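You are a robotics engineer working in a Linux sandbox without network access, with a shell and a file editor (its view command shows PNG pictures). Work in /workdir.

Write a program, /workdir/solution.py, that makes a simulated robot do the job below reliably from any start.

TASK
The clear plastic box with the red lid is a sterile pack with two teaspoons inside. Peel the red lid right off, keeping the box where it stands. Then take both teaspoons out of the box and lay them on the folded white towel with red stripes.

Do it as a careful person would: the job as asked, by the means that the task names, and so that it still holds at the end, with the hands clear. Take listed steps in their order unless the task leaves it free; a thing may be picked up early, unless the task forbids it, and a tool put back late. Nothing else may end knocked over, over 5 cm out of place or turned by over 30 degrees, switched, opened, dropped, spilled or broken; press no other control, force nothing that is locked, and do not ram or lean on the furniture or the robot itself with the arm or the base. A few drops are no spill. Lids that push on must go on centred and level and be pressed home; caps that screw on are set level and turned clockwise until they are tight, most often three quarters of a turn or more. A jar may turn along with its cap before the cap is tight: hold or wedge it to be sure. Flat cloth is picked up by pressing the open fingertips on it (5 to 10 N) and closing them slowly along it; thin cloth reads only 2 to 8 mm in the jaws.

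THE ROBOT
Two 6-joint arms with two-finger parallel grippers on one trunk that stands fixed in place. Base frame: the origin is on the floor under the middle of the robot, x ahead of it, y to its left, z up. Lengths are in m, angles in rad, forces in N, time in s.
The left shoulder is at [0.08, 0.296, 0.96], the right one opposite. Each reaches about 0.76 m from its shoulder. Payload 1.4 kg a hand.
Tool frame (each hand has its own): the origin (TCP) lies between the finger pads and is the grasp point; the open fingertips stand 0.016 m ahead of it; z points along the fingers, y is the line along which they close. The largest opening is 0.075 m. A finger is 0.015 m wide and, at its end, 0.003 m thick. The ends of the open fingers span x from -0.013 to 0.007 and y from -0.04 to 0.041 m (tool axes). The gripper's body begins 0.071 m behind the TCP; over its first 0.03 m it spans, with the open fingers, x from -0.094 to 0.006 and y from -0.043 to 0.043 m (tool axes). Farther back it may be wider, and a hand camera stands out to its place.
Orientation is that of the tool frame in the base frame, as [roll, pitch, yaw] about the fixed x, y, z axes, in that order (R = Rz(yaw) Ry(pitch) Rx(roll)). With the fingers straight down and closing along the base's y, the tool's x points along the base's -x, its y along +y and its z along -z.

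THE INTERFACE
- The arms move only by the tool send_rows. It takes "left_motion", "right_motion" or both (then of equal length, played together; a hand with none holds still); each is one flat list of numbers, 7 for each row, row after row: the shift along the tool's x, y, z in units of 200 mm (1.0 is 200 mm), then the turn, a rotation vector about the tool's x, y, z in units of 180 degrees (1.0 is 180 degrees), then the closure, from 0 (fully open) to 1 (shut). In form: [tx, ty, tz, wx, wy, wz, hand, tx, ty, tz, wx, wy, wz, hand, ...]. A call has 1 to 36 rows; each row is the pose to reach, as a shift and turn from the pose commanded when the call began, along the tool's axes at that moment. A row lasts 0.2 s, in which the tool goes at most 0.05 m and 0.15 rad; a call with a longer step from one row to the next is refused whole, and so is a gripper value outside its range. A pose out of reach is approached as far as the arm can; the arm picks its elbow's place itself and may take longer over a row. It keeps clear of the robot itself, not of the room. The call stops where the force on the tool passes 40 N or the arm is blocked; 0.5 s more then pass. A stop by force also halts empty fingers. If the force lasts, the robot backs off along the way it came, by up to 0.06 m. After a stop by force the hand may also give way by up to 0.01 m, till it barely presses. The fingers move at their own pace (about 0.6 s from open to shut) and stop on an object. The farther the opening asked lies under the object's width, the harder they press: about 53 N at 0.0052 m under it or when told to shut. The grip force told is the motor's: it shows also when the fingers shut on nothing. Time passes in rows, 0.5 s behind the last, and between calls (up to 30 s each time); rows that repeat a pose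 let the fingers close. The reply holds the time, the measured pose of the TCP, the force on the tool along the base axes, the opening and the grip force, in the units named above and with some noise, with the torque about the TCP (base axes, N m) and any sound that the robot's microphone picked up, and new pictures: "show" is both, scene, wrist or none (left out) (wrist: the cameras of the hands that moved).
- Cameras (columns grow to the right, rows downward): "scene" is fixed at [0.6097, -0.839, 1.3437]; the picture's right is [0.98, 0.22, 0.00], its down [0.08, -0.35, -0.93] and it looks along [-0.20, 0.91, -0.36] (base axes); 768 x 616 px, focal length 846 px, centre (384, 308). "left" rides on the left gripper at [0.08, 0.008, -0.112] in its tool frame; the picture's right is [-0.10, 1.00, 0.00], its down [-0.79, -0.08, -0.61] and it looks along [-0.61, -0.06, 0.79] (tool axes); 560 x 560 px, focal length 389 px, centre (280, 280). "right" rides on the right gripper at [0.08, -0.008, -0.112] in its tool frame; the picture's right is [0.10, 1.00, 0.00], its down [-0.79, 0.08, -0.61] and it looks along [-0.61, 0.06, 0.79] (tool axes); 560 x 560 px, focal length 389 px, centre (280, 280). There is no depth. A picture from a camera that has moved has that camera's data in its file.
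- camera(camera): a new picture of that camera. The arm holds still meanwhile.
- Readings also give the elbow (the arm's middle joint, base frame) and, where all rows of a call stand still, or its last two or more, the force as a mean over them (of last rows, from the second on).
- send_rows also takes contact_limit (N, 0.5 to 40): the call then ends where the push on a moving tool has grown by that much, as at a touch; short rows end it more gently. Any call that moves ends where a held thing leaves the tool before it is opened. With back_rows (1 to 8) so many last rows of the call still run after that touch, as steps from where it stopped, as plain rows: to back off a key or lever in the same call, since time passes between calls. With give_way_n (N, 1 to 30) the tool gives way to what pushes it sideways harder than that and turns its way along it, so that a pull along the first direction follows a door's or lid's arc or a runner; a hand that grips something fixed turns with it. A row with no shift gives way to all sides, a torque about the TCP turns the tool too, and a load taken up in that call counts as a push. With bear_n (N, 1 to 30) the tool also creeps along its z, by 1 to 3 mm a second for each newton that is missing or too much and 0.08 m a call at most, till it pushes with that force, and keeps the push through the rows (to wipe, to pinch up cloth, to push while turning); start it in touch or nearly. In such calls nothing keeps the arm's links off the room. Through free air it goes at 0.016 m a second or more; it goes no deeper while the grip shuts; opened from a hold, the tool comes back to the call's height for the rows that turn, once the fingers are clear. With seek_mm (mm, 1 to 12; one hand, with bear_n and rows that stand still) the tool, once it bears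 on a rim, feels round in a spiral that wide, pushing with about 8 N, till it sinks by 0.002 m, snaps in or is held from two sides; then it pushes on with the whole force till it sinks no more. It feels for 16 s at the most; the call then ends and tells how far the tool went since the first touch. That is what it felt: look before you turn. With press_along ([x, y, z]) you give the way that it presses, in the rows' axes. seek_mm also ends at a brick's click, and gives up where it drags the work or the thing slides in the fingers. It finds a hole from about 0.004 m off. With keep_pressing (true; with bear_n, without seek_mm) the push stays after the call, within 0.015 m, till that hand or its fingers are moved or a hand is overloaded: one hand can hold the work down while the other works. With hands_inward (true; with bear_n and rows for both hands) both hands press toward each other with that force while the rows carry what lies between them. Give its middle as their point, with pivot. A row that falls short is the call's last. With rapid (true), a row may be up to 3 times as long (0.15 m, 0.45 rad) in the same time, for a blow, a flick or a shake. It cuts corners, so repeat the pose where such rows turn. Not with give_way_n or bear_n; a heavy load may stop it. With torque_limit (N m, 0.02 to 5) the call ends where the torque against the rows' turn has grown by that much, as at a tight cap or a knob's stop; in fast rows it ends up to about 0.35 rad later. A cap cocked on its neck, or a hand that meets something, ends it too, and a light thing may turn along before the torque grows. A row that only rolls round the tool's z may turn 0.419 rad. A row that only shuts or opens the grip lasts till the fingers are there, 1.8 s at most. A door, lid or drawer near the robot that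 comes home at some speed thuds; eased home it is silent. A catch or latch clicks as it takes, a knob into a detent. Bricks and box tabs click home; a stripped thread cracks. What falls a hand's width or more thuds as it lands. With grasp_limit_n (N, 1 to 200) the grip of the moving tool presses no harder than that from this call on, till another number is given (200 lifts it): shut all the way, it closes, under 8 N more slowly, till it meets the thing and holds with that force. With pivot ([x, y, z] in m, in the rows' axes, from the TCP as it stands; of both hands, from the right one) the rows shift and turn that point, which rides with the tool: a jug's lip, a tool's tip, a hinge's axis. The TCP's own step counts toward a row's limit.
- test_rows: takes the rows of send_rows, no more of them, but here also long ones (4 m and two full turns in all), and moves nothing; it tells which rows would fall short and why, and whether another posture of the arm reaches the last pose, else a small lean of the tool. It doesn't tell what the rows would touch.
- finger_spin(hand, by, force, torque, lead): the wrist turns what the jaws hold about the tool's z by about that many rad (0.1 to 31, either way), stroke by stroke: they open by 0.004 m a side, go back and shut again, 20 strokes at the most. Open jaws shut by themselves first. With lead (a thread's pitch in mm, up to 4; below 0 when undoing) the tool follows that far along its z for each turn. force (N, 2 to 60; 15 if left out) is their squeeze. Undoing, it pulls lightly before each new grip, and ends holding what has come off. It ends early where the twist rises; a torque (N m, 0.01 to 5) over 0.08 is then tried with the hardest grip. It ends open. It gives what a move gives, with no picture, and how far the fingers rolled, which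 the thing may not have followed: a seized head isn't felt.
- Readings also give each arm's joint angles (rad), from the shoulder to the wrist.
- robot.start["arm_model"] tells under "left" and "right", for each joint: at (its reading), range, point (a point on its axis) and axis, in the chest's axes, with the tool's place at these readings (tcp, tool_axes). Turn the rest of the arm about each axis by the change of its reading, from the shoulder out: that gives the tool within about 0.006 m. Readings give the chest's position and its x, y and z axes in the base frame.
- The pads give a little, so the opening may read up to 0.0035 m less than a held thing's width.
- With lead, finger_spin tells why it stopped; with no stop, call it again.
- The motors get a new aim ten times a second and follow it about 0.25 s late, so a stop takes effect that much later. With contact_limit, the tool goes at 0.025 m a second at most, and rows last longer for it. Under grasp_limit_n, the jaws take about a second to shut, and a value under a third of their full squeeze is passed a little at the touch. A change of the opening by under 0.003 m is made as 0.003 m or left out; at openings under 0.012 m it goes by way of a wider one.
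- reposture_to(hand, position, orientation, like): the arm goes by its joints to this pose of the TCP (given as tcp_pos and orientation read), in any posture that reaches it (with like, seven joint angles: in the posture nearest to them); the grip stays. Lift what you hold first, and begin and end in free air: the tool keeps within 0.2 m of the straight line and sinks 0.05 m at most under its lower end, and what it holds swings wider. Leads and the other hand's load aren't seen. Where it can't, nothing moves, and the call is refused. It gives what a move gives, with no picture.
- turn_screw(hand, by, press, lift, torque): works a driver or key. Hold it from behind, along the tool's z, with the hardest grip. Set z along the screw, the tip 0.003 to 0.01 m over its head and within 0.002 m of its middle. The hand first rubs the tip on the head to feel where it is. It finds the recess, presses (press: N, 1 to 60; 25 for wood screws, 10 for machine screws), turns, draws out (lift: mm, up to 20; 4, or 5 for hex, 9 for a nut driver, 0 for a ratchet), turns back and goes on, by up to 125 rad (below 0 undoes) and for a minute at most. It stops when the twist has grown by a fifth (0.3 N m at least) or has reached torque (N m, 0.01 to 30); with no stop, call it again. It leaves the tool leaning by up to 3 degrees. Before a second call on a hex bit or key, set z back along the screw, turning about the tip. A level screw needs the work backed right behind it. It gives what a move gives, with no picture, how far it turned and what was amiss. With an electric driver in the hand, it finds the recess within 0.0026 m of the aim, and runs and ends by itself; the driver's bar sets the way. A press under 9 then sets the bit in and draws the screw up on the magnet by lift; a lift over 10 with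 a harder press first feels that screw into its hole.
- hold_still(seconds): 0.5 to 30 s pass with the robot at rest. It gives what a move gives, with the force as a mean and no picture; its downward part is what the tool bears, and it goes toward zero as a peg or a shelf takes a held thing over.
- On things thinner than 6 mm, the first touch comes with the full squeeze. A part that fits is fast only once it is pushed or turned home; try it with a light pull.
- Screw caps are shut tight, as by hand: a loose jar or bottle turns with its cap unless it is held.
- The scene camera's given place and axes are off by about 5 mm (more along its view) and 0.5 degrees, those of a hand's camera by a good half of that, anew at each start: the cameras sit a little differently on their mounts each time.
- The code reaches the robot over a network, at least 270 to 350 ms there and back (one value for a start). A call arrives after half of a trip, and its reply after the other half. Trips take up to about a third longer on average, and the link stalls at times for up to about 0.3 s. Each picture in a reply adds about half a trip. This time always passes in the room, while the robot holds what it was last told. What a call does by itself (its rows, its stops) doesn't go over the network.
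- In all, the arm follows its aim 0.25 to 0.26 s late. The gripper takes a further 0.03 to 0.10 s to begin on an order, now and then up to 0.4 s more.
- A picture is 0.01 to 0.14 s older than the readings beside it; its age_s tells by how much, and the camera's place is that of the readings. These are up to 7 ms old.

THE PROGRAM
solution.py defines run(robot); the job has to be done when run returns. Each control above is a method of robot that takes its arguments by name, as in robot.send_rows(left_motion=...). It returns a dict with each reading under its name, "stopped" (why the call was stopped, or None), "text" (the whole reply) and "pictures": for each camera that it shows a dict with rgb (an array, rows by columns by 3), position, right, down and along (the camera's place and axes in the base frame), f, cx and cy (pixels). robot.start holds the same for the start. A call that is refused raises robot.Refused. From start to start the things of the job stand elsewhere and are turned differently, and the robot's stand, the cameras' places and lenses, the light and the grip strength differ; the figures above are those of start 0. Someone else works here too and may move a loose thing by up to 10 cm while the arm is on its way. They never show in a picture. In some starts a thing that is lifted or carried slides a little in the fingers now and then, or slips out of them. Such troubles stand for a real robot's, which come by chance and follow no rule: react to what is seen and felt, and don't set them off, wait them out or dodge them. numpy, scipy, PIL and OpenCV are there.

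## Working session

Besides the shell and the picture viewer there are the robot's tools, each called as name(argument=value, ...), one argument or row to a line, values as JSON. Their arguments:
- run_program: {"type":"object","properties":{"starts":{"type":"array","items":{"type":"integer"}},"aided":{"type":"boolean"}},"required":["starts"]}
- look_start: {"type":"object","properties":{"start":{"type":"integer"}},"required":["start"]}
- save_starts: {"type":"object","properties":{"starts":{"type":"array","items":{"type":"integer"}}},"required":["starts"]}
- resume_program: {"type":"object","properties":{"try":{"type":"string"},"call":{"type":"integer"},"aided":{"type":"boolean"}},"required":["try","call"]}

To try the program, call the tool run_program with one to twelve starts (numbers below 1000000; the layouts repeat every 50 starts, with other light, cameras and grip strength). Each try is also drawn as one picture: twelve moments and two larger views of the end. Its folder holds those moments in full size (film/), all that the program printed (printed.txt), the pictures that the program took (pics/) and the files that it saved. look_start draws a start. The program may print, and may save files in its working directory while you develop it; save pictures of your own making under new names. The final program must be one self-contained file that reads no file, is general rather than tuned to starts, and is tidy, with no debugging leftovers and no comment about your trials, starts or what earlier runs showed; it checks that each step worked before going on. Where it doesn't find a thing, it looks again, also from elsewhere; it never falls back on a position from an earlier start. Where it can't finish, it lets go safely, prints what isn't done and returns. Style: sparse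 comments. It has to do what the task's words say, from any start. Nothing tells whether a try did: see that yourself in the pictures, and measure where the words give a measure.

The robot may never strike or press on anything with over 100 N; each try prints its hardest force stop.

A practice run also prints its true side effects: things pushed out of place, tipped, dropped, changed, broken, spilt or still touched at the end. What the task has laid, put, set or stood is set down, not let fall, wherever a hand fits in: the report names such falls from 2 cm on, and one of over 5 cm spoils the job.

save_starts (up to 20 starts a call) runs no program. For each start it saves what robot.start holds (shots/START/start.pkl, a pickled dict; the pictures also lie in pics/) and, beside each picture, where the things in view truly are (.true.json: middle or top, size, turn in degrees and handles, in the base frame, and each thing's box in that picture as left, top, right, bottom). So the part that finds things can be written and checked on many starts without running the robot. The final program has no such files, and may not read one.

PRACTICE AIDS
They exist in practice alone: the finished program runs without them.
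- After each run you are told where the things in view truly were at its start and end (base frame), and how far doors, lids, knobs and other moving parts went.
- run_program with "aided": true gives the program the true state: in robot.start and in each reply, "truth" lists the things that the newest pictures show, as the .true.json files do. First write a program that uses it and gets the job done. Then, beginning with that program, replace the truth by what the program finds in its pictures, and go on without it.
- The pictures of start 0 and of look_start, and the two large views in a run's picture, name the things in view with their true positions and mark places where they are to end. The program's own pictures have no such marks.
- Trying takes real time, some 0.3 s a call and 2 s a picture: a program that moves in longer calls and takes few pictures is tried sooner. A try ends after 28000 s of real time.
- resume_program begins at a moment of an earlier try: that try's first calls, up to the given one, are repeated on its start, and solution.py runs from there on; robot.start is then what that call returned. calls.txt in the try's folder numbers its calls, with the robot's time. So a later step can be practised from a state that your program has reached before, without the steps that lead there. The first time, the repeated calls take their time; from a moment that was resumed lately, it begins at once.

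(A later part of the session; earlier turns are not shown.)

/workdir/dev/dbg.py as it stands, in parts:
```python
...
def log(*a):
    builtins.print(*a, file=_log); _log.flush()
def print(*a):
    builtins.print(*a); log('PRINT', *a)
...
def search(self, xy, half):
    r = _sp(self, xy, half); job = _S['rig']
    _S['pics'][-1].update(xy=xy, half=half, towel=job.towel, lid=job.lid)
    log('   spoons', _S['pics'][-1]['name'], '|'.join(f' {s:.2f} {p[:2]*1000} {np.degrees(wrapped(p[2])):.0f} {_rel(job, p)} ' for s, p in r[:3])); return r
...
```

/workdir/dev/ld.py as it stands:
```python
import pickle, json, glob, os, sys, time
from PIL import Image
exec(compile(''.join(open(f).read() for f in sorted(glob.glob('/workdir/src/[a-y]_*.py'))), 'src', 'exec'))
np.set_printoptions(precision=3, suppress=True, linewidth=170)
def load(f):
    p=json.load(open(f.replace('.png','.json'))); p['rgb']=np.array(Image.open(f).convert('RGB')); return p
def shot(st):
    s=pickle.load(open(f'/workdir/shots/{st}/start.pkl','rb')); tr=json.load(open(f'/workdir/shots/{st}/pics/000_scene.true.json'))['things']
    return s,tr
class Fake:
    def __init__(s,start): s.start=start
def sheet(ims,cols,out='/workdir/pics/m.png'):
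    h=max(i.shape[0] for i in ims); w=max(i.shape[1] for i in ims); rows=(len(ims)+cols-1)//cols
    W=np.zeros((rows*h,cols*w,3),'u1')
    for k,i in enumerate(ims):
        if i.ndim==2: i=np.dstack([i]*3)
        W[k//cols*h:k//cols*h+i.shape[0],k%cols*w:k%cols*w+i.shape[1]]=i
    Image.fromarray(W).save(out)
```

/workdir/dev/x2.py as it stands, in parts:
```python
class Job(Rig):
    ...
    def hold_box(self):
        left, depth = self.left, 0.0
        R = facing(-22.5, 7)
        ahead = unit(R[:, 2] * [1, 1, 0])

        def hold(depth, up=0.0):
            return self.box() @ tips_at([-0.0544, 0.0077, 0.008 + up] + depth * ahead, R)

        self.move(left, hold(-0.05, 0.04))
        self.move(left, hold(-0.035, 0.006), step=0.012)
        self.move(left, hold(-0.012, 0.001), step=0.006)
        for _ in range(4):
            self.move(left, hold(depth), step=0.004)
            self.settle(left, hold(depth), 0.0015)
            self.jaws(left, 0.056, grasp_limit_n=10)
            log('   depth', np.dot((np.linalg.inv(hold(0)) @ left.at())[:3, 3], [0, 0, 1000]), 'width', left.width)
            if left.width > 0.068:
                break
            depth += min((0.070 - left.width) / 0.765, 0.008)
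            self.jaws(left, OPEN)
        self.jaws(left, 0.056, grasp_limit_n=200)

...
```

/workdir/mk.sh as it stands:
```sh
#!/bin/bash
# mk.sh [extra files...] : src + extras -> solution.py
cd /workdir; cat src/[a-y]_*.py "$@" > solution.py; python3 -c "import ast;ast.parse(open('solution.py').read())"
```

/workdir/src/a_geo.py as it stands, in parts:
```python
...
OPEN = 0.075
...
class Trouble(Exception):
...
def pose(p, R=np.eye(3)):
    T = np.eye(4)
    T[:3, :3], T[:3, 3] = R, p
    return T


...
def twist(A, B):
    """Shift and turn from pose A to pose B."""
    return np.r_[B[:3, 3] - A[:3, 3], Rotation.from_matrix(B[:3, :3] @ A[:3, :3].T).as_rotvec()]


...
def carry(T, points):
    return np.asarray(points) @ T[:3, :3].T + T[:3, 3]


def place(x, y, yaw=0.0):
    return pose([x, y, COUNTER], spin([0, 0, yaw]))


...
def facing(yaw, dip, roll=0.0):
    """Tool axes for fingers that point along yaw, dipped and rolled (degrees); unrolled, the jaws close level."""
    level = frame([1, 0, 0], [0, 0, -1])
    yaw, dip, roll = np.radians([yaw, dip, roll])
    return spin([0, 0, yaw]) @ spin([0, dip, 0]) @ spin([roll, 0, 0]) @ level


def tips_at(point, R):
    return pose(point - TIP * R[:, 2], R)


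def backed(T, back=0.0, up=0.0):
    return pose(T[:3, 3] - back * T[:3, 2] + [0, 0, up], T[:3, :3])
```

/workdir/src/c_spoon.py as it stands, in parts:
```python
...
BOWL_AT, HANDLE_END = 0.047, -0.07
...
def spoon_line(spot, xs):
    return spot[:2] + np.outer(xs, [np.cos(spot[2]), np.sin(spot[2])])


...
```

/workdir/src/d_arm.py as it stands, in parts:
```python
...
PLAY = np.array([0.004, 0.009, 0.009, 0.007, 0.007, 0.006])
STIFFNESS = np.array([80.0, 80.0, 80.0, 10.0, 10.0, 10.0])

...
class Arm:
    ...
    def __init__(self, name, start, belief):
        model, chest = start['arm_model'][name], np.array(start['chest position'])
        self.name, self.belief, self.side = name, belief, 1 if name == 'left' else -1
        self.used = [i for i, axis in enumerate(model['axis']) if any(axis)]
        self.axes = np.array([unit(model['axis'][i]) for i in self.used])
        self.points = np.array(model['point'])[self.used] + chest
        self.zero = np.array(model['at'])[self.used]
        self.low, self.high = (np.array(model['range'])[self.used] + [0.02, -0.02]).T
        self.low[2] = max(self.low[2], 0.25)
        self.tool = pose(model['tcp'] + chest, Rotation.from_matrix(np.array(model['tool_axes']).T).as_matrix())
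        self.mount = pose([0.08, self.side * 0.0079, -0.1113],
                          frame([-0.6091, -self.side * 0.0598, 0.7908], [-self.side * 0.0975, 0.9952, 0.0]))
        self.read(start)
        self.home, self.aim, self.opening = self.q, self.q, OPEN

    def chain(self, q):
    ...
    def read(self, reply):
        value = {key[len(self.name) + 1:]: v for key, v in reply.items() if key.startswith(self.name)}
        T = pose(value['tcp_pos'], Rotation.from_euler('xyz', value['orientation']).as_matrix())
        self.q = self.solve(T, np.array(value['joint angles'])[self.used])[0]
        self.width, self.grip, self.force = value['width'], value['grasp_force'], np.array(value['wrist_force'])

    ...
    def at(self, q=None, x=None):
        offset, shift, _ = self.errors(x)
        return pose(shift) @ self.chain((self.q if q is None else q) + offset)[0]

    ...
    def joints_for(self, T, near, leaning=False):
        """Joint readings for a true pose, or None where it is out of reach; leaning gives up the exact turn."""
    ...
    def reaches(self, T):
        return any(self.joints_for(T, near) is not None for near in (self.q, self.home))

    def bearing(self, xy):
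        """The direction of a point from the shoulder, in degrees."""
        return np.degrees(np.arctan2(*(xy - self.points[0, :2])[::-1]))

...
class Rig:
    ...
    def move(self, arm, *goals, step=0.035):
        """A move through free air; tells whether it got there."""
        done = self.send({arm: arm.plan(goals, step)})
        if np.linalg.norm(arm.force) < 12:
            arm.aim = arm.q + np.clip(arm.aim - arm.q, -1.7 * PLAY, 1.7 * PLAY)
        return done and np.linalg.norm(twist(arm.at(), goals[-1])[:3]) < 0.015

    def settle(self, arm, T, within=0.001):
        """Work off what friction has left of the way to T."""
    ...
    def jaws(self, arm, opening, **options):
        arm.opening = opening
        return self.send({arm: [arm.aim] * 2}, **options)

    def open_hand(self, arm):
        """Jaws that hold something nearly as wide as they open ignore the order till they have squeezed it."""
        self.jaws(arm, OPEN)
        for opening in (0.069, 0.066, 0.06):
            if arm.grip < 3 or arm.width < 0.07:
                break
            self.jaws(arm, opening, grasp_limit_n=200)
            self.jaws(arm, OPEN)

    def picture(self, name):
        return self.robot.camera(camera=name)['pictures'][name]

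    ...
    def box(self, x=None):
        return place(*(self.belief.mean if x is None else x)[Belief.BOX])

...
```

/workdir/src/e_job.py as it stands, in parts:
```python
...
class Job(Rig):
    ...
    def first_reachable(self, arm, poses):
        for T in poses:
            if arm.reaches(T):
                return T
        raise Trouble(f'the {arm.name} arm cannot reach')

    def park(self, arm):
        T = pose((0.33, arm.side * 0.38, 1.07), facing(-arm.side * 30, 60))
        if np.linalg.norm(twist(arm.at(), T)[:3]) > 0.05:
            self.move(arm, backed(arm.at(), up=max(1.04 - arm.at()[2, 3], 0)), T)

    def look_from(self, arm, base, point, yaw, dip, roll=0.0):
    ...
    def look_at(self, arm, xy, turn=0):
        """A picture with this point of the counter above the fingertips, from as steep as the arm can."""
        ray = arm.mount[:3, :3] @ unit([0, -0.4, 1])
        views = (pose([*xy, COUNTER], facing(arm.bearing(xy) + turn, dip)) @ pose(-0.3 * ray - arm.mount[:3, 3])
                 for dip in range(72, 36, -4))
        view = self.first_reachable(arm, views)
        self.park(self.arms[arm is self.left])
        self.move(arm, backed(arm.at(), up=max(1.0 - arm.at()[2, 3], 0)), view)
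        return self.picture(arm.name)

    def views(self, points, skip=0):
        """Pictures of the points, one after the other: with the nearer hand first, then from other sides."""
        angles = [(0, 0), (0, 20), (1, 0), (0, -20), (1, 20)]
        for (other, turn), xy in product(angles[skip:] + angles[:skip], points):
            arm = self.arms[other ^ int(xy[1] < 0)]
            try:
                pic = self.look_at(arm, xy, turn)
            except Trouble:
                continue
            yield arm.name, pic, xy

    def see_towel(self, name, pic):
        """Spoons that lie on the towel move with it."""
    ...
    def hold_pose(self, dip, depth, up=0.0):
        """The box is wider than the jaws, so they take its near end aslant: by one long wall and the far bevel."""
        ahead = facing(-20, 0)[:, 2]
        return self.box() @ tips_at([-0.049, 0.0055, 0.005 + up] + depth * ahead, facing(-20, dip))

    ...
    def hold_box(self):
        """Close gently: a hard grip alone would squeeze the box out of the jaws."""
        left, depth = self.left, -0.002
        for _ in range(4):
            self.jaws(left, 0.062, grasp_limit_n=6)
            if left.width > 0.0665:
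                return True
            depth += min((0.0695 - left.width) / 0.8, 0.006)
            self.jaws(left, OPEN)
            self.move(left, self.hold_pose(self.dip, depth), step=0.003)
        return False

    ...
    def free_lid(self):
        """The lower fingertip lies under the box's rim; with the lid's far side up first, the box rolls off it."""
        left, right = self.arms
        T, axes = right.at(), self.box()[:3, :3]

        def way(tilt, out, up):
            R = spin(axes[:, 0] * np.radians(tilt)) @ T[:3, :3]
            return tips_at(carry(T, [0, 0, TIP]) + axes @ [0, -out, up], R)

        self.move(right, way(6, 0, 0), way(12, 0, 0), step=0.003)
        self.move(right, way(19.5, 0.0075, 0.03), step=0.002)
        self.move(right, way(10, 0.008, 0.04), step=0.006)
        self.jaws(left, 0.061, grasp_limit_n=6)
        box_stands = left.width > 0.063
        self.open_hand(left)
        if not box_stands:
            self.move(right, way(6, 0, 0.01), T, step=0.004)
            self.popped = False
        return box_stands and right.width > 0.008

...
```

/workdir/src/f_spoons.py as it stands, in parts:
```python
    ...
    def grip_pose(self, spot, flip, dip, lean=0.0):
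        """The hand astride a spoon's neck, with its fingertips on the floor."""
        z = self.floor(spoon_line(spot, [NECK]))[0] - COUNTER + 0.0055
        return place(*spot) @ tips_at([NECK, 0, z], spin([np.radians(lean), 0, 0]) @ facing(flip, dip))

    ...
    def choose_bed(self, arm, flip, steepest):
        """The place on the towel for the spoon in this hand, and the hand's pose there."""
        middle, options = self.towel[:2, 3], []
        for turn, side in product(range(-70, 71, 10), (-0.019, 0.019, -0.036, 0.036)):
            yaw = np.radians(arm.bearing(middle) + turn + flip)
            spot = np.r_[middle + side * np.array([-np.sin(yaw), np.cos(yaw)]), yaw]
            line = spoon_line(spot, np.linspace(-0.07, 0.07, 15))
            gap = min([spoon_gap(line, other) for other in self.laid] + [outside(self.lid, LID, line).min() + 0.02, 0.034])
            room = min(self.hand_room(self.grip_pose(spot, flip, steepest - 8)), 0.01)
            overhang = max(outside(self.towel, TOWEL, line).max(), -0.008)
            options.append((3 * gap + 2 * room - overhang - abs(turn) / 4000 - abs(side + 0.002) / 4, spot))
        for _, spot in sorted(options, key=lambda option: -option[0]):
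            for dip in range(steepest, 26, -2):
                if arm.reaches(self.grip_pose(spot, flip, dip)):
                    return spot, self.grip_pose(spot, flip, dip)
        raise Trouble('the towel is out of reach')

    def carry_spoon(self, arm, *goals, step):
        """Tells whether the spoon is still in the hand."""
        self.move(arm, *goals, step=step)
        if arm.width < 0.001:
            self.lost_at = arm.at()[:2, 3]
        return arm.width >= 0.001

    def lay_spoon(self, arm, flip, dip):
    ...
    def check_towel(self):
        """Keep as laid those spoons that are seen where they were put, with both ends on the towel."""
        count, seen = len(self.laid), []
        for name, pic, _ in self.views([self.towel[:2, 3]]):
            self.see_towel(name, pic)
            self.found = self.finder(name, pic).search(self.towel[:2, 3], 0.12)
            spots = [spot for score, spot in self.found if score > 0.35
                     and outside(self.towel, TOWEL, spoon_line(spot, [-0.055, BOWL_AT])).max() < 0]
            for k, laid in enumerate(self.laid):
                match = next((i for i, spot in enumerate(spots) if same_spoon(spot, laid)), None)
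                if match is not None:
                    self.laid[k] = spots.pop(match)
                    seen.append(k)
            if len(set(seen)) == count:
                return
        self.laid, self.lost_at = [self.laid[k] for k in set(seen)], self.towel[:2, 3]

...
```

```bash
cd /workdir && cat > lg.sh <<'E'
#!/bin/bash
sed '/T:/{s/teaspoon[^;]*\(; \|$\)//g}; s/ off=.*//; s/ \[[0-9.]*\] / /' $1/log.txt | grep -v 'T: *$' | tr -s ' ' | tail -${2:-30} | cut -c1-${3:-150}
E
grep -n "stopped" runs/038_start72/log.txt | head -3 | cut -c1-260; ./lg.sh runs/038_start72 1000 | awk '/lid_lies_aside/{f=1} f' | head -48; grep stopped runs/038_start72/log.txt | awk '{print $3,$4}' | sort | uniq -c
```

```text
83:#50 [71.5] open_hand/jaws L tip=[-46.6   6.    8.6] dip=3 lead=[0. 0. 0.] F=[-0.6  0.3 -0.1] w=69.4 g=0 stopped in row 2 (left hand): the held thing left the tool; the commanded pose is now the 
93:#55 [83.9] lay_lid/move R tip=[ -14.1 -376.    12.1] dip=31 lead=[0. 0. 0.] F=[ 0.  -1.1 -0.5] w=0.0 g=42 stopped in row 6 (right hand): the held thing left the tool; the commanded pose is now the
124:#79 [133.0] carry_spoon/move L tip=[  61.4 -233.2   83.5] dip=36 lead=[0. 0. 0.] F=[ 3.  -3.4 -1.6] w=4.3 g=18 stopped in row 1 (left hand): the force on the tool passed its limit at 40 N (the readings
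 step lid_lies_aside True [ 556. -316.] 60
#67 park/move R tip=[-211.5 -498.4 155. ] dip=60 lead=[-2.4 -0.3 0.8] F=[2.7 0.2 2.1] w=75.0 g=0 
#68 look_at/move L tip=[-58. 22.5 146.9] dip=68 lead=[-0.1 -1.4 0.2] F=[-8.2 3.7 -6.1] w=75.0 g=0 
 spoons left 0.62 [552.8 135.7] 1 d=-7,-7,-2 | 0.61 [554.9 110.8] 2 d=-6,-7,-2 | 0.24 [667.1 243.3] 71 F 
#70 take_spoon/move L tip=[-47.2 0.9 98.9] dip=54 lead=[-1.8 -1. 0.9] F=[ 4.1 -2. 3.8] w=18.3 g=0 
#72 take_spoon/move L tip=[15.7 11.9 39.4] dip=54 lead=[ 0.2 -0.8 1. ] F=[ 6.5 -3.1 1.7] w=18.3 g=0 
#73 take_spoon/move L tip=[17.7 9. 13.9] dip=53 lead=[ -3.4 -1.8 -11.3] F=[ 1.3 -0.3 1.3] w=18.3 g=0 
#74 take_spoon/jaws L tip=[16.8 9.3 11. ] dip=53 lead=[-2. -2.4 -7.6] F=[-2.5 1.2 0. ] w=4.7 g=18 
 take ('left', 0, 54) refit 0.60 [ 6. 0.3 -2.4] d=-0,-4,-4
#75 carry_spoon/move L tip=[16.5 8.6 90.1] dip=53 lead=[ 0. -2.1 -7.9] F=[-6.2 3.3 -2.4] w=4.7 g=19 
#76 carry_spoon/move L tip=[ 8.5 -209.8 71.3] dip=45 lead=[-1.4 -3.4 -7.5] F=[-7.4 6.1 -3.7] w=4.7 g=19 
 T: box [0.559, 0.13, 0.93] y2 t0
 see_towel left True 0.48 [608. -80.] -30
#78 carry_spoon/move L tip=[ 58.5 -230.7 89. ] dip=37 lead=[ -3.3 4.2 -40.8] F=[-8.3 6. 2.5] w=4.3 g=18 
 T: towel [0.621, -0.079, 0.908] y148 t0
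#79 carry_spoon/move L tip=[ 61.4 -233.2 83.5] dip=36 lead=[0. 0. 0.] F=[ 3. -3.4 -1.6] w=4.3 g=18 stopped in row 1 (left hand): the force on the tool
 T: towel [0.623, -0.079, 0.908] y148 t0
#80 lay_spoon/jaws L tip=[ 51.5 -227.1 60.8] dip=41 lead=[0. 0. 0.] F=[ 1.4 -0.9 -0.7] w=18.3 g=0 stopped in row 2 (left hand): the force on the tool 
#81 lay_spoon/move L tip=[ 36.3 -215.6 29.8] dip=47 lead=[0. 0. 0.] F=[-6.7 5.3 -5.8] w=18.3 g=0 stopped in row 2 (left hand): the force on the tool p
 T: towel [0.623, -0.08, 0.908] y148 t0
 step lay_spoon True
#82 park/move L tip=[ 33.6 -215.3 34.6] dip=47 lead=[0. 0. 0.] F=[-2. 1.5 -1. ] w=18.3 g=0 stopped in row 3 (left hand): the force on the tool passed 
 T: towel [0.622, -0.079, 0.908] y148 t0; lid [0.571, -0.311, 0.918] y-120 t0
#83 look_at/move R tip=[ -62.7 -287. 136.4] dip=57 lead=[33.9 48.6 -6. ] F=[-5.5 -2.8 -4. ] w=75.0 g=0 
 see_towel right True 0.50 [598. -96.] -29
 spoons right 0.39 [579.1 -82.9] -36 d=-5,-7,-5 | 0.25 [547.3 -31.9] -127 F | 0.25 [ 689. -141.9] -42 F 
#85 park/move L tip=[ 19.5 -203.6 30. ] dip=51 lead=[0. 0. 0.] F=[-7.6 5.9 -4.7] w=18.3 g=0 stopped in row 3 (left hand): the force on the tool passed
 T: towel [0.625, -0.081, 0.908] y148 t0
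#86 look_at/move R tip=[ -53.4 -281.9 136.8] dip=56 lead=[43.7 12.1 -6.3] F=[-7.1 -1.6 -3.4] w=75.0 g=0 
 T: box [0.559, 0.13, 0.93] y2 t0
 see_towel right True 0.56 [ 602. -100.] -29
 spoons right 0.40 [584.8 -88.6] -39 d=-1,-9,-9 | 0.25 [ 715. -136.3] -97 F | 0.25 [540.5 -23.4] -104 F 
#88 park/move R tip=[-218.2 -499.7 157.2] dip=60 lead=[ 0.8 -0.1 3.8] F=[-0.6 0. -2.6] w=75.0 g=0 
 T: towel [0.626, -0.081, 0.908] y148 t0
#89 look_at/move L tip=[ 17.3 -203.3 36.7] dip=51 lead=[0. 0. 0.] F=[10.4 -7.3 2.7] w=18.3 g=0 stopped in row 3 (left hand): the force on the tool pas
 camera crept 6.6
 see_towel left False 0.22 
 spoons left 0.36 [608.3 -21.8] -159 F | 0.29 [582.2 -19.4] 24 F | 0.24 [558.2 -56.8] 80 F 
#91 park/move L tip=[ 0.4 -191.7 31.2] dip=56 lead=[0. 0. 0.] F=[-7.9 7.3 -6.4] w=18.3 g=0 stopped in row 3 (left hand): the force on the tool passed 
#92 look_at/move R tip=[ -79.1 -279. 138. ] dip=57 lead=[43.4 72.6 -7.7] F=[-8.3 -3.2 -6.1] w=75.0 g=0 
 see_towel right True 0.51 [598. -98.] -29
 spoons right 0.41 [580.6 -85.8] -31 d=-6,-9,-1 | 0.26 [ 523.2 -136.9] -44 F | 0.24 [ 533.9 -155.7] 151 F 
#94 park/move R tip=[-215.8 -503.4 153.9] dip=60 lead=[0.3 2.8 2.4] F=[-2.9 1.2 -3. ] w=75.0 g=0 
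#95 look_at/move L tip=[ -41.3 -178.7 132.1] dip=50 lead=[-0.9 -0.5 0.3] F=[ 8.5 -7.6 4.5] w=18.3 g=0 
 see_towel left False 0.29 
 spoons left 0.32 [569.7 -78.2] -34 d=-19,-8,-4 | 0.29 [ 678.5 -236.1] 36 F | 0.28 [ 706.9 -204.3] 102 F 
#97 park/move L tip=[-211.7 250.4 149.3] dip=57 lead=[3.4 1.6 7.5] F=[-3. -3.2 -4.6] w=18.3 g=0 
#98 look_at/move R tip=[ -32.7 -251.4 140.8] dip=59 lead=[ 2.5 -0.2 -4.3] F=[ 3.4 -0.3 1.4] w=75.0 g=0 
      3 carry_spoon/move L
      1 lay_lid/move R
      1 lay_spoon/jaws L
      2 lay_spoon/move L
      4 look_at/move L
      1 open_hand/jaws L
      9 park/move L
      3 take_spoon/jaws L
     12 take_spoon/move L
```

View /workdir/runs/038_start72/film.png

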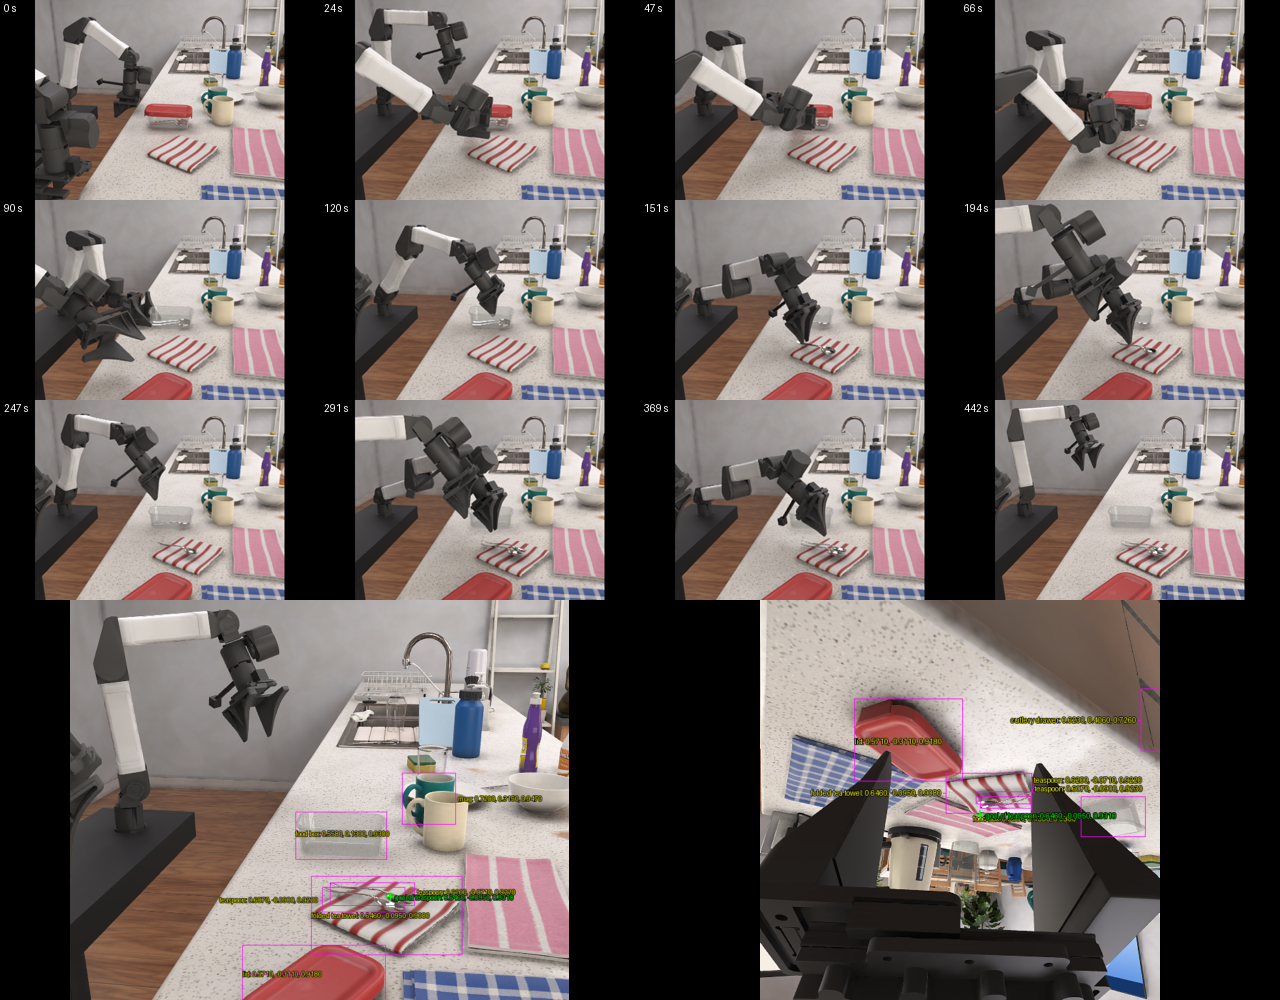

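```bash
cd /workdir && cat > dev/r3.py <<'E'
exec(open('/workdir/dev/ld.py').read())
np.set_printoptions(precision=2)
st=pickle.load(open('runs/038_start72/state.pkl','rb'))
job=Job(Fake(st['start'])); L=job.left
print('low',L.low,'high',L.high)
for n in (75,76,77,78,79,80,81,82,85,89,91,95):
    k=max(k for k in st['states'] if k<=n); aim=st['states'][k]['arms'][0][0]
    J=L.chain(aim)[1]; W=np.diag([1,1,1,.2,.2,.2])
    print(n,k,aim,'smin',round(np.linalg.svd(W@J)[1][-1],3), 'wrist', np.linalg.norm(carry(L.chain(aim)[0],[0,0,-0.0])-L.points[0]).round(3))
for r in sorted(glob.glob('runs/03[68]_start*')):
    st=pickle.load(open(r+'/state.pkl','rb'))
    out=[]
    for i,a in enumerate(job.arms):
        Q=np.array([s['arms'][i][0] for s in st['states'].values()])
        sm=[np.linalg.svd(np.diag([1,1,1,.2,.2,.2])@a.chain(q)[1])[1][-1] for q in Q]
        out.append(f'{a.name} min elbow {Q[:,2].min():.2f} smin {min(sm):.3f}')
    print(r,out)
E
python3 dev/r3.py; grep -m1 -A1 "^#79" runs/038_start72/log.txt | cut -c150-400; sed -n '79,80p' runs/038_start72/calls.txt | cut -c1-300
```

```text
low [-2.56 -1.52  0.25 -1.52  0.05 -2.04] high [3.   2.04 3.03 1.52 3.09 2.04]
75 75 [0.4  0.57 1.09 0.79 1.83 0.22] smin 0.049 wrist 0.538
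76 76 [ 0.67  0.84  0.79  0.62  1.57 -0.  ] smin 0.035 wrist 0.628
77 77 [ 0.67  0.84  0.79  0.62  1.57 -0.  ] smin 0.035 wrist 0.628
78 78 [ 0.64  1.09  0.32  0.7   1.57 -0.01] smin 0.006 wrist 0.678
79 79 [ 0.65  1.03  0.47  0.59  1.58 -0.01] smin 0.016 wrist 0.681
80 80 [ 0.65  1.05  0.47  0.65  1.58 -0.01] smin 0.016 wrist 0.669
81 81 [0.65 1.07 0.48 0.73 1.58 0.  ] smin 0.016 wrist 0.65
82 82 [0.65 1.05 0.5  0.73 1.57 0.  ] smin 0.017 wrist 0.648
85 85 [ 0.65  1.04  0.49  0.82  1.57 -0.01] smin 0.016 wrist 0.632
89 89 [ 0.65  1.04  0.46  0.85  1.57 -0.  ] smin 0.015 wrist 0.63
91 91 [ 0.65  1.02  0.49  0.91  1.57 -0.01] smin 0.016 wrist 0.611
95 95 [0.74 0.94 0.24 1.22 1.84 0.37] smin 0.0 wrist 0.585
runs/036_start13 ['left min elbow 0.24 smin 0.000', 'right min elbow 0.67 smin 0.027']
runs/036_start3 ['left min elbow 0.26 smin 0.002', 'right min elbow 0.53 smin 0.020']
runs/036_start5 ['left min elbow 0.25 smin 0.001', 'right min elbow 1.13 smin 0.047']
runs/038_start50 ['left min elbow 0.24 smin 0.000', 'right min elbow 0.87 smin 0.039']
runs/038_start51 ['left min elbow 0.20 smin 0.003', 'right min elbow 0.79 smin 0.034']
runs/038_start53 ['left min elbow 0.26 smin 0.001', 'right min elbow 0.35 smin 0.007']
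runs/038_start67 ['left min elbow 0.26 smin 0.001', 'right min elbow 0.80 smin 0.036']
runs/038_start72 ['left min elbow 0.24 smin 0.000', 'right min elbow 0.50 smin 0.017']
runs/038_start77 ['left min elbow 0.24 smin 0.000', 'right min elbow 0.63 smin 0.027']
e on the tool passed its limit at 40 N (the readings

79 133.0 s send_rows
80 134.2 s send_rows
```

```bash
cd /workdir && ./lg.sh runs/038_start72 1000 | sed -n '74,86p' | cut -c1-130; python3 - <<'E'
p='/workdir/src/d_arm.py'; s=open(p).read()
s=s.replace("self.low[2] = max(self.low[2], 0.25)","self.low[2] = max(self.low[2], LEAST_BEND)")
s=s.replace("STIFFNESS = ","LEAST_BEND = 0.75  # a straighter elbow reads its friction as a great force\nSTIFFNESS = ")
a=s.index("        self.jaws(arm, OPEN)\n        for opening in (0.069"); b=s.index("    def picture(self, name):")
s=s[:a]+'''        for squeezed in (0.069, 0.066, 0.06):
            self.jaws(arm, OPEN)
            if arm.width > 0.072 and arm.grip < 3:
                return
            if arm.width > 0.072:
                self.jaws(arm, squeezed, grasp_limit_n=200)
        raise Trouble(f'the {arm.name} hand does not open')

'''+s[b:]
open(p,'w').write(s)
E
cat > dev/r1.py <<'E'
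exec(open('/workdir/dev/ld.py').read())
rows=[]; boxes=set()
for st in range(30):
    s,tr=shot(st); job=Job(Fake(s))
    b=[t for t in tr if t['name']=='food box'][0]; t=[t for t in tr if t['name']=='folded tea towel'][0]
    job.belief.mean[:3]=*b['centre'][:2],0; job.towel=place(*t['centre'][:2],np.radians(t['yaw'])); job.lid=place(2,2)
    arm=job.left; out=[]
    yaw=np.radians(arm.bearing(job.towel[:2,3]))
    for back in (0,0.012,0.024,0.04):
        spot=np.r_[job.towel[:2,3]-back*np.array([np.cos(yaw),np.sin(yaw)]),yaw]
        out.append(next((d for d in range(70,10,-2) if arm.reaches(job.grip_pose(spot,0,d))),0))
    if out[0]<46: rows.append(f"{st}: b{b['centre'][:2]} t{t['centre'][:2]} L{out}")
    key=tuple(b['centre'][:2])
    if key not in boxes:
        boxes.add(key); R=job.right; B=job.box(); e=[]
        for T in (pose((-0.12,-0.12,0.16),facing(42,48)),pose((-0.07,-0.13,0.12),facing(75,25,90)),pose((-0.055,-0.11,0.085),facing(80,15,90)),tips_at([-0.045,-0.043,0.058],facing(80,15,90)),tips_at([-0.045,-0.05,0.088],facing(80,-5,90))):
            q=R.joints_for(B@T,R.home); e.append(None if q is None else round(float(q[2]),2))
        q=job.left.joints_for(job.hold_pose(4,0),job.left.home)
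        print(key,'right elbow',e,'left',None if q is None else q[2].round(2))
print('\n'.join(rows))
E
python3 dev/r1.py
```

```text
#48 free_lid/jaws L tip=[-46.6 5.4 9.5] dip=3 lead=[-1. 2. -3.3] F=[-1.9 0.9 0.5] w=72.8 g=6 
 T: box [0.55, 0.131, 0.93] y-1 t0; 
#49 open_hand/jaws L tip=[-46.5 5.4 9.5] dip=3 lead=[-1. 2. -3.3] F=[-1.2 0.4 0.4] w=72.8 g=5 
#50 open_hand/jaws L tip=[-46.6 6. 8.6] dip=3 lead=[0. 0. 0.] F=[-0.6 0.3 -0.1] w=69.4 g=0 stopped in row 2 (left hand): the held 
 T: box [0.559, 0.13, 0.93] y2 t0; lid [0.55, 0.124, 0.999] y-1 t3
#51 open_hand/jaws L tip=[-46.7 5.8 8.8] dip=3 lead=[ 0.1 0.2 -0.2] F=[ 0.1 -0.5 0.3] w=75.0 g=0 
 step free_lid True
#52 lay_lid/move R tip=[ -9.9 -378.6 61.4] dip=15 lead=[1.4 1.1 0.9] F=[-2.4 -1.1 0.8] w=15.8 g=54 
 T: lid [0.566, -0.309, 0.956] y-112 t10
#53 lay_lid/move R tip=[ -0.1 -378.1 47.2] dip=25 lead=[ -7.5 -1.5 -17.5] F=[1. 1.6 0.2] w=15.5 g=54 
 T: lid [0.572, -0.306, 0.931] y-113 t23
#54 lay_lid/jaws R tip=[ -3.5 -376.8 40. ] dip=27 lead=[ 1. -3.6 -0.3] F=[-1.3 0.3 0.2] w=17.0 g=8 
 T: lid [0.57, -0.304, 0.927] y-112 t22
(0.5, 0.08) right elbow [1.57, 1.84, 1.9, 1.84, 1.95] left 2.68
(0.55, 0.13) right elbow [1.23, 1.54, 1.58, 1.47, 1.59] left 2.59
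(0.5, 0.13) right elbow [1.43, 1.8, 1.85, 1.75, 1.85] left 2.79
(0.5, 0.18) right elbow [1.23, 1.72, 1.76, 1.61, 1.72] left 2.85
(0.55, 0.18) right elbow [0.99, 1.46, 1.48, 1.32, 1.45] left 2.65
(0.55, 0.08) right elbow [1.39, 1.58, 1.63, 1.56, 1.69] left 2.5
1: b[0.55, 0.13] t[0.49, -0.191] L[40, 44, 46, 50]
3: b[0.55, 0.13] t[0.472, -0.194] L[42, 46, 48, 52]
10: b[0.55, 0.13] t[0.597, -0.061] L[42, 44, 46, 50]
11: b[0.5, 0.18] t[0.48, -0.174] L[44, 48, 50, 54]
12: b[0.55, 0.13] t[0.518, -0.156] L[42, 44, 48, 50]
17: b[0.55, 0.13] t[0.497, -0.218] L[34, 38, 40, 44]
18: b[0.55, 0.13] t[0.615, -0.053] L[40, 42, 44, 48]
20: b[0.5, 0.08] t[0.478, -0.206] L[40, 42, 46, 48]
22: b[0.55, 0.13] t[0.617, -0.077] L[36, 38, 42, 44]
27: b[0.55, 0.08] t[0.579, -0.14] L[34, 38, 40, 44]
```

```bash
cd /workdir && for d in runs/038_start*; do echo -n "$d: "; grep -E "hold_box/jaws|pop_lid/jaws|free_lid/jaws|open_hand/jaws L" $d/log.txt | sed 's/.*\] \([a-z_]*\)\/.* w=\([0-9.]*\) g=\([0-9-]*\).*/\1 \2 \3/' | sed 's/_[a-z]*//' | tr '\n' ';'; echo; grep "T: box\|; box" $d/log.txt | grep -o "box \[[^;]*" | uniq | tr '\n' ' ' | sed 's/box //g; s/0\.//g'; echo; done
```

```text
runs/038_start50: hold 68.8 6;pop 68.3 19;open 75.0 0;free 67.8 8;open 74.7 0;open 74.7 0;
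[5, 08, 93] y0 t0 [5, 08, 931] y0 t0 [5, 08, 931] y0 t1 [501, 079, 931] y-1 t1 [5, 079, 935] y-1 t4 [502, 078, 93] y-1 t0 [502, 081, 93] y-2 t0 [502, 079, 93] y0 t0 [503, 079, 93] y0 t0 [502, 079, 93] y0 t0 [502, 078, 93] y-1 t0 [503, 076, 93] y-1 t0 
runs/038_start51: hold 67.7 8;pop 66.7 18;open 74.9 0;free 63.8 4;open 74.9 0;open 74.9 0;
[55, 13, 93] y0 t0 [55, 13, 931] y0 t1 [551, 129, 931] y-1 t2 [551, 129, 931] y-2 t2 [551, 128, 932] y-2 t2 [551, 127, 933] y-3 t4 [549, 127, 941] y-4 t9 [551, 125, 936] y-4 t4 [552, 125, 93] y-5 t0 [553, 127, 93] y-5 t0 [554, 126, 93] y-1 t0 [554, 127, 93] y-1 t0 [554, 126, 93] y-2 t0 [552, 125, 93] y-2 t0 [559, 123, 93] y-3 t0 [561, 12, 93] y-3 t0 [558, 12, 93] y-3 t0 
runs/038_start53: hold 67.6 9;pop 67.2 17;open 75.0 0;free 69.7 4;open 74.7 0;open 74.7 0;open 75.0 0;
[55, 13, 93] y0 t0 [55, 131, 932] y0 t3 [55, 131, 932] y0 t4 [55, 13, 933] y0 t4 [55, 13, 933] y-1 t4 [551, 13, 934] y-1 t5 [551, 129, 933] y-1 t4 [551, 133, 931] y-2 t0 [549, 131, 93] y-4 t0 [55, 131, 93] y-2 t0 [549, 131, 93] y-3 t0 
runs/038_start67: hold 69.0 6;pop 68.3 17;open 75.0 0;free 68.3 5;open 75.0 0;open 75.0 0;
[55, 13, 93] y0 t0 [55, 131, 932] y0 t2 [551, 13, 932] y-1 t3 [55, 13, 932] y-1 t3 [551, 129, 933] y-2 t4 [551, 129, 934] y-2 t5 [552, 129, 933] y-2 t4 [552, 129, 933] y-2 t5 [552, 131, 931] y-3 t1 [549, 131, 93] y-2 t0 [552, 131, 93] y3 t0 [556, 131, 93] y3 t0 [556, 132, 93] y3 t0 [554, 132, 93] y3 t0 [553, 131, 93] y4 t0 
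runs/038_start72: hold 70.1 6;pop 69.8 16;open 75.0 0;free 72.8 6;open 72.8 5;open 69.4 0;open 75.0 0;open 75.0 0;open 75.0 0;
[55, 13, 93] y0 t0 [551, 13, 93] y0 t0 [552, 13, 931] y0 t0 [552, 131, 931] y0 t0 [552, 13, 931] y0 t1 [552, 13, 931] y0 t2 [551, 13, 933] y0 t3 [552, 13, 932] y0 t2 [552, 132, 93] y-1 t0 [549, 131, 93] y-2 t0 [55, 131, 93] y-1 t0 [559, 13, 93] y2 t0 [558, 13, 93] y1 t0 
runs/038_start77: hold 67.4 8;pop 67.1 18;open 75.0 0;free 70.1 6;open 75.0 0;open 75.0 0;
[55, 08, 93] y0 t0 [55, 08, 931] y0 t1 [551, 08, 932] y0 t2 [551, 079, 932] y0 t3 [551, 079, 932] y-1 t3 [551, 079, 933] y-1 t4 [551, 079, 934] y-1 t5 [551, 079, 933] y-1 t5 [552, 082, 931] y-2 t1 [548, 084, 93] y0 t0 [549, 083, 93] y2 t0 [55, 083, 93] y2 t0 [549, 083, 93] y1 t0 [549, 082, 93] y1 t0 
```

```bash
cd /workdir && python3 - <<'E'
p='/workdir/src/e_job.py'; s=open(p).read()
s=s.replace("""            if left.width > 0.0665:
                return True
            depth += min((0.0695 - left.width) / 0.8, 0.006)""","""            if left.width > 0.068:
                return True
            depth += min((0.07 - left.width) / 0.8, 0.006)""")
s=s.replace("""        for _ in range(4):
            self.jaws(left, 0.062, grasp_limit_n=6)""","""        for _ in range(5):
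            self.jaws(left, 0.062, grasp_limit_n=6)""")
s=s.replace("""        self.jaws(left, 0.061, grasp_limit_n=6)
        box_stands = left.width > 0.063
""","""        self.move(left, backed(left.at(), 0.003), step=0.002)
        self.jaws(left, 0.052, grasp_limit_n=4)
        box_stands = left.width > 0.055
""")
s=s.replace("""        if np.linalg.norm(twist(arm.at(), T)[:3]) > 0.05:
            self.move(arm, backed(arm.at(), up=max(1.04 - arm.at()[2, 3], 0)), T)
""","""        for _ in range(4):
            if np.linalg.norm(twist(arm.at(), T)[:3]) < 0.05:
                return
            self.move(arm, raised(arm.at(), 1.04), T)
        raise Trouble(f'the {arm.name} arm is blocked')
""")
s=s.replace("backed(arm.at(), up=max(1.0 - arm.at()[2, 3], 0))","raised(arm.at(), 1.0)")
s=s.replace("""        view = self.first_reachable(arm, views)
        self.park(self.arms[arm is self.left])
        self.move(arm, raised(arm.at(), 1.0), view)
        return self.picture(arm.name)
""","""        view = next((T for T in views if arm.reaches(T)), None)
        if view is None:
            return None
        self.park(self.arms[arm is self.left])
        self.move(arm, raised(arm.at(), 1.0), view)
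        return self.picture(arm.name)
""")
s=s.replace("""            try:
                pic = self.look_at(arm, xy, turn)
            except Trouble:
                continue
            yield arm.name, pic, xy
""","""            pic = self.look_at(arm, xy, turn)
            if pic:
                yield arm.name, pic, xy
""")
open(p,'w').write(s)
p='/workdir/src/a_geo.py'; s=open(p).read()
s+='''

def raised(T, z):
    return backed(T, up=max(z - T[2, 3], 0))
'''
open(p,'w').write(s)
p='/workdir/src/f_spoons.py'; s=open(p).read()
s=s.replace("""backed(arm.at(), up=max(1.0 - arm.at()[2, 3], 0)),
                  backed""","raised(arm.at(), 1.0), backed")
s=s.replace("""        middle, options = self.towel[:2, 3], []
        for turn, side in""","""        middle, options = self.towel[:2, 3], []
        far = np.r_[middle, np.radians(arm.bearing(middle))]
        for nearer, dip in ((0, 46), (0.012, 44), (0.024, 36), (0.04, 34), (0.055, 30)):
            middle = spoon_line(far, [-nearer])[0]
            if arm.reaches(self.grip_pose(np.r_[middle, far[2]], 0, dip)):
                break
        for turn, side in""")
s=s.replace("""        self.move(arm, *goals, step=step)
        if arm.width < 0.001:
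            self.lost_at = arm.at()[:2, 3]
        return arm.width >= 0.001
""","""        for way in (goals, goals[-1:], goals[-1:]):
            there = self.move(arm, *way, step=step)
            if arm.width < 0.001:
                self.lost_at = arm.at()[:2, 3]
                return False
            if there:
                return True
        raise Trouble(f'the {arm.name} arm is blocked')
""")
s=s.replace("spoon_line(spot, [-0.055, BOWL_AT])","spoon_line(spot, [-0.04, BOWL_AT])")
open(p,'w').write(s)
E
./mk.sh dev/dbg.py; grep -h "carry_spoon" runs/038_start{50,51,53,67,77}/log.txt | sed 's/.*lead=/lead=/' | tr -s ' ' | cut -c1-28 | tr '\n' ' '
```

```text
lead=[0. 0. 0.] F=[ 0.3 -0.1 lead=[ 0.5 -1.2 2.5] F=[-6.1 lead=[-1.2 -3.9 -6.3] F=[-2. lead=[ -0.7 3. -15.6] F=[-3. lead=[ 4.4 -4.2 25.8] F=[ 8. lead=[ 1.2 -0.9 5.8] F=[-1.9 lead=[-1.4 -2.8 -3.3] F=[ 6. lead=[16.5 -5.6 -2.3] F=[-3. lead=[ 2.9 1.1 -12.3] F=[-2. lead=[ 0.7 -0.9 -4.2] F=[ 0. lead=[-1.4 -4.3 -4.8] F=[-5. lead=[-3.8 -1.9 -7. ] F=[-4. lead=[ -2.7 0.6 -10.9] F=[-3 lead=[ 4.5 -0.2 1.5] F=[-6.5 lead=[-0. -2.2 -6.8] F=[0.2  lead=[ 2.9 -0.1 7.1] F=[-0.7 lead=[ -0.2 4. -13.9] F=[-4. lead=[ 1.5 -1. -2.8] F=[-5.2 lead=[ 0.1 -2.9 -2.7] F=[ 2. lead=[ 3.8 1.5 -9.9] F=[-2.4 lead=[-2.1 6. -9.1] F=[-0.5  lead=[-0.8 -1.3 -3.1] F=[-4. lead=[-1. -3.4 0.3] F=[-5.9  lead=[ 1.6 1.3 -1.3] F=[ 1.2 lead=[-2.1 6.8 -7.8] F=[ 2.2 lead=[ 3.2 0.6 -0.4] F=[-9.4 lead=[-1. -3.4 -5.5] F=[0.2  lead=[-1.9 -1. -5.6] F=[-1.3 lead=[ -2.3 4.5 -15.5] F=[-2 lead=[ 0.6 1.6 -2.8] F=[-0.7 lead=[ 0.4 -1.9 -5.9] F=[-3. lead=[ 2.8 1.8 -9.7] F=[-2.  lead=[ -4.3 7.4 -18.6] F=[ 0 lead=[ 2.4 1.6 -2.5] F=[-4.8 lead=[ 0.5 -0.1 6.9] F=[ 6.2 lead=[ 1.7 3.9 -9.5] F=[-0.3 lead=[ -1.6 6.5 -25.8] F=[ 0 lead=[ 1.3 2.3 -2.8] F=[-6.8 lead=[ 0.1 -0.5 -4.1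] F=[-11 lead=[ 3.4 0.5 -4.9] F=[-3.4 lead=[ 1.3 5.3 -31.6] F=[ 1. 
```

```bash
cd /workdir && for s in 77 67 50; do echo == $s; grep -A1 -E "carry_spoon|lay_spoon/jaws" runs/038_start$s/log.txt | grep -v "^--\|step\|see_towel" | sed 's/ \[[0-9.]*\] / /; s/carry_spoon.move//; s/box [^;]*;*//; s/lid [^;]*;*//; s/towel [^;]*;*//' | tr -s ' ' | cut -c1-120 | tail -9; done
```

```text
== 77
 T: teaspoon [0.55, 0.075, 0.987] y2 t13
#91 L tip=[ -12.5 -201.7 60.4] dip=41 lead=[ 0.1 -0.5 -4.1] F=[-11.4 8.9 -3.4] w=4.7 g=18 
 T: teaspoon [0.543, -0.095, 0.957] y-42 t12
#93 L tip=[ 22.9 -230.6 52. ] dip=37 lead=[ 3.4 0.5 -4.9] F=[-3.4 2.7 -0.2] w=4.7 g=19 
 T: teaspoon [0.578, -0.124, 0.947] y-42 t16
#94 L tip=[ 23.6 -231. 51. ] dip=37 lead=[ 1.3 5.3 -31.6] F=[ 1.1 -1.7 0.9] w=4.7 g=19 
 T: teaspoon [0.578, -0.125, 0.945] y-42 t16
#95 lay_spoon/jaws L tip=[ 24.1 -231. 48. ] dip=37 lead=[ 2.2 4.2 -2.7] F=[ 0.9 -0.9 0.7] w=17.7 g=0 
 T: teaspoon [0.581, -0.128, 0.924] y-42 t5
== 67
 T: teaspoon [0.555, 0.122, 0.98] y6 t6
#90 L tip=[ -81. -311.5 69.8] dip=40 lead=[ 0.4 -1.9 -5.9] F=[-3.8 3.4 -1.1] w=5.0 g=18 
 T: teaspoon [0.475, -0.176, 0.961] y-52 t11
#92 L tip=[ -50. -341.1 56.7] dip=37 lead=[ 2.8 1.8 -9.7] F=[-2. 2.4 0.3] w=5.0 g=18 
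 T: teaspoon [0.504, -0.207, 0.947] y-51 t13
#93 L tip=[ -46.3 -346.7 33.3] dip=37 lead=[ -4.3 7.4 -18.6] F=[ 0.6 -0.9 2.2] w=5.0 g=19 
 T: teaspoon [0.474, -0.229, 0.924] y-49 t18; teaspoon [0.508, -0.212, 0.924] y-51 t2
#94 lay_spoon/jaws L tip=[ -47.8 -346. 27.2] dip=38 lead=[ 3.2 -0. 11.7] F=[-0.9 0.3 1.9] w=18.0 g=0 
 T: teaspoon [0.474, -0.23, 0.924] y-49 t18; teaspoon [0.508, -0.212, 0.924] y-51 t0
== 50
 T: teaspoon [0.502, 0.073, 0.978] y2 t12
#98 L tip=[ -15.3 -154.3 62.3] dip=49 lead=[-1.4 -2.8 -3.3] F=[ 6. -4.2 2.7] w=5.0 g=22 
 T: teaspoon [0.496, -0.068, 0.961] y-34 t8
#100 L tip=[ 13.2 -163.2 48.4] dip=50 lead=[16.5 -5.6 -2.3] F=[-3.8 3.4 0.4] w=5.0 g=22 
 T: teaspoon [0.533, -0.088, 0.979] y-34 t9
#101 L tip=[ 26.2 -170.1 33.4] dip=48 lead=[ 2.9 1.1 -12.3] F=[-2.5 1.4 1.2] w=5.0 g=22 
 T: teaspoon [0.53, -0.081, 0.93] y-33 t8
#102 lay_spoon/jaws L tip=[ 24.4 -168.9 27.2] dip=49 lead=[2.7 1.2 0.9] F=[-7. 5.5 -2.1] w=18.0 g=0 
 T: teaspoon [0.531, -0.08, 0.924] y-33 t13; 
```

```bash
cd /workdir && python3 - <<'E'
p='/workdir/src/f_spoons.py'; s=open(p).read()
s=s.replace("""            return False
        self.jaws(arm, 0.018)
        self.move(arm, backed(T, 0.01, 0.025), step=0.01)""","""            return False
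        self.settle(arm, T, 0.006)
        self.jaws(arm, 0.018)
        self.move(arm, backed(T, 0.01, 0.025), step=0.01)""")
open(p,'w').write(s)
E
./mk.sh dev/dbg.py
cat > dev/sum.py <<'E'
import sys,re,glob
for d in sorted(glob.glob(f'/workdir/runs/{sys.argv[1]}_start*'), key=lambda d:int(d.split('start')[1])):
    L=open(d+'/log.txt').read().split('\n')
    hold=[re.search(r' w=([\d.]+)',l).group(1) for l in L if 'hold_box/jaws' in l and ' g=0' not in l]
    free=[re.search(r' w=([\d.]+)',l).group(1) for l in L if 'free_lid/jaws' in l]
    pulls=sum('pop_lid/load R' in l for l in L)
    tilt=max([int(x) for l in L for x in re.findall(r'box \[[^\]]*\] y-?\d+ t(\d+)',l)]+[0])
    bad=[l.split()[1] for l in L if l.strip().startswith('step') and l.split()[2]=='False']
    stops=[l.split()[2]+':'+('left' if 'held thing' in l else 'force' if 'force' in l else 'blk') for l in L if 'stopped in' in l]
    takes=[' '.join(re.sub(r'\[.*\]','',l).replace("'",'').replace('refit','').split()[1:]) for l in L if l.strip().startswith('take ')]
    lays=[re.search(r'tip=\[(.*?)\] dip=(\d+)',l) for l in L if 'lay_spoon/jaws' in l]
    lays=[f"z{float(m.group(1).split()[2]):.0f}/{m.group(2)}" for m in lays]
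    sp=[l.split()[1][0]+':'+','.join(f"{p.split()[0]}{'F' if p.strip().endswith('F') else ''}" for p in l.split(None,2)[2].split('|')[:3]).replace('0.','') for l in L if l.strip().startswith('spoons') and len(l.split())>2]
    print(d.split('/')[-1],'hold',*hold,'pulls',pulls,'tilt',tilt,'free',*free,'BAD' if bad else '',*bad,'|',*stops,'|','; '.join(takes),*lays,'|',*sp)
E
python3 dev/sum.py 038 | cut -c1-330
```

```text
038_start50 hold 68.8 pulls 7 tilt 4 free 67.8 BAD lay_spoon | lay_lid/move:left carry_spoon/move:left | (left, 0, 54) 0.57 d=9,0,-4; (left, 0, 54) 0.59 d=15,-0,-3; (left, 0, 54) 0.60 d=7,1,1 z4/50 z27/49 | l:59,55,23F l:57,55,21F r:59,19F l:51,36,33F r:57,49,27F
038_start51 hold 67.7 pulls 7 tilt 9 free 63.8  | lay_lid/move:left | (left, 0, 54) 0.64 d=12,-3,-1; (left, 0, 54) 0.55 d=14,-1,1 z36/46 z37/45 | l:70,62 r:56,20F,20F l:48,24F,21F r:55,53 r:55,51,31 l:49,43,41F
038_start53 hold 67.6 pulls 7 tilt 5 free 69.7  | lay_lid/move:left | (left, 0, 54) 0.56 d=18,0,-3; (left, 0, 54) 0.54 d=6,1,1 z26/45 z26/43 | l:59,56,32F r:59,40F,35F r:64,30F l:44,31,29F r:59,54,50
038_start67 hold 69.0 pulls 7 tilt 5 free 68.3  | lay_lid/move:left | (left, 0, 54) 0.59 d=9,1,-2; (left, 0, 54) 0.54 d=3,3,1 z28/39 z27/38 | l:62,57 r:53,28F,25F l:50,37,26F r:52,42
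038_start72 hold 70.1 pulls 7 tilt 3 free 72.8 BAD lay_spoon | open_hand/jaws:left lay_lid/move:left carry_spoon/move:force lay_spoon/jaws:force lay_spoon/move:force park/move:force park/move:force look_at/move:force park/move:force take_spoon/move:force take_spoon/jaws:force carry_spoon/move:force park/move:force take_spoon/mov
038_start77 hold 67.4 pulls 7 tilt 5 free 70.1  | lay_lid/move:left | (left, 0, 54) 0.60 d=3,5,-1; (left, 0, 54) 0.55 d=-3,5,1 z34/38 z48/37 | l:63,58,19F r:54,23F l:41,38,35F r:55,53,27F
```

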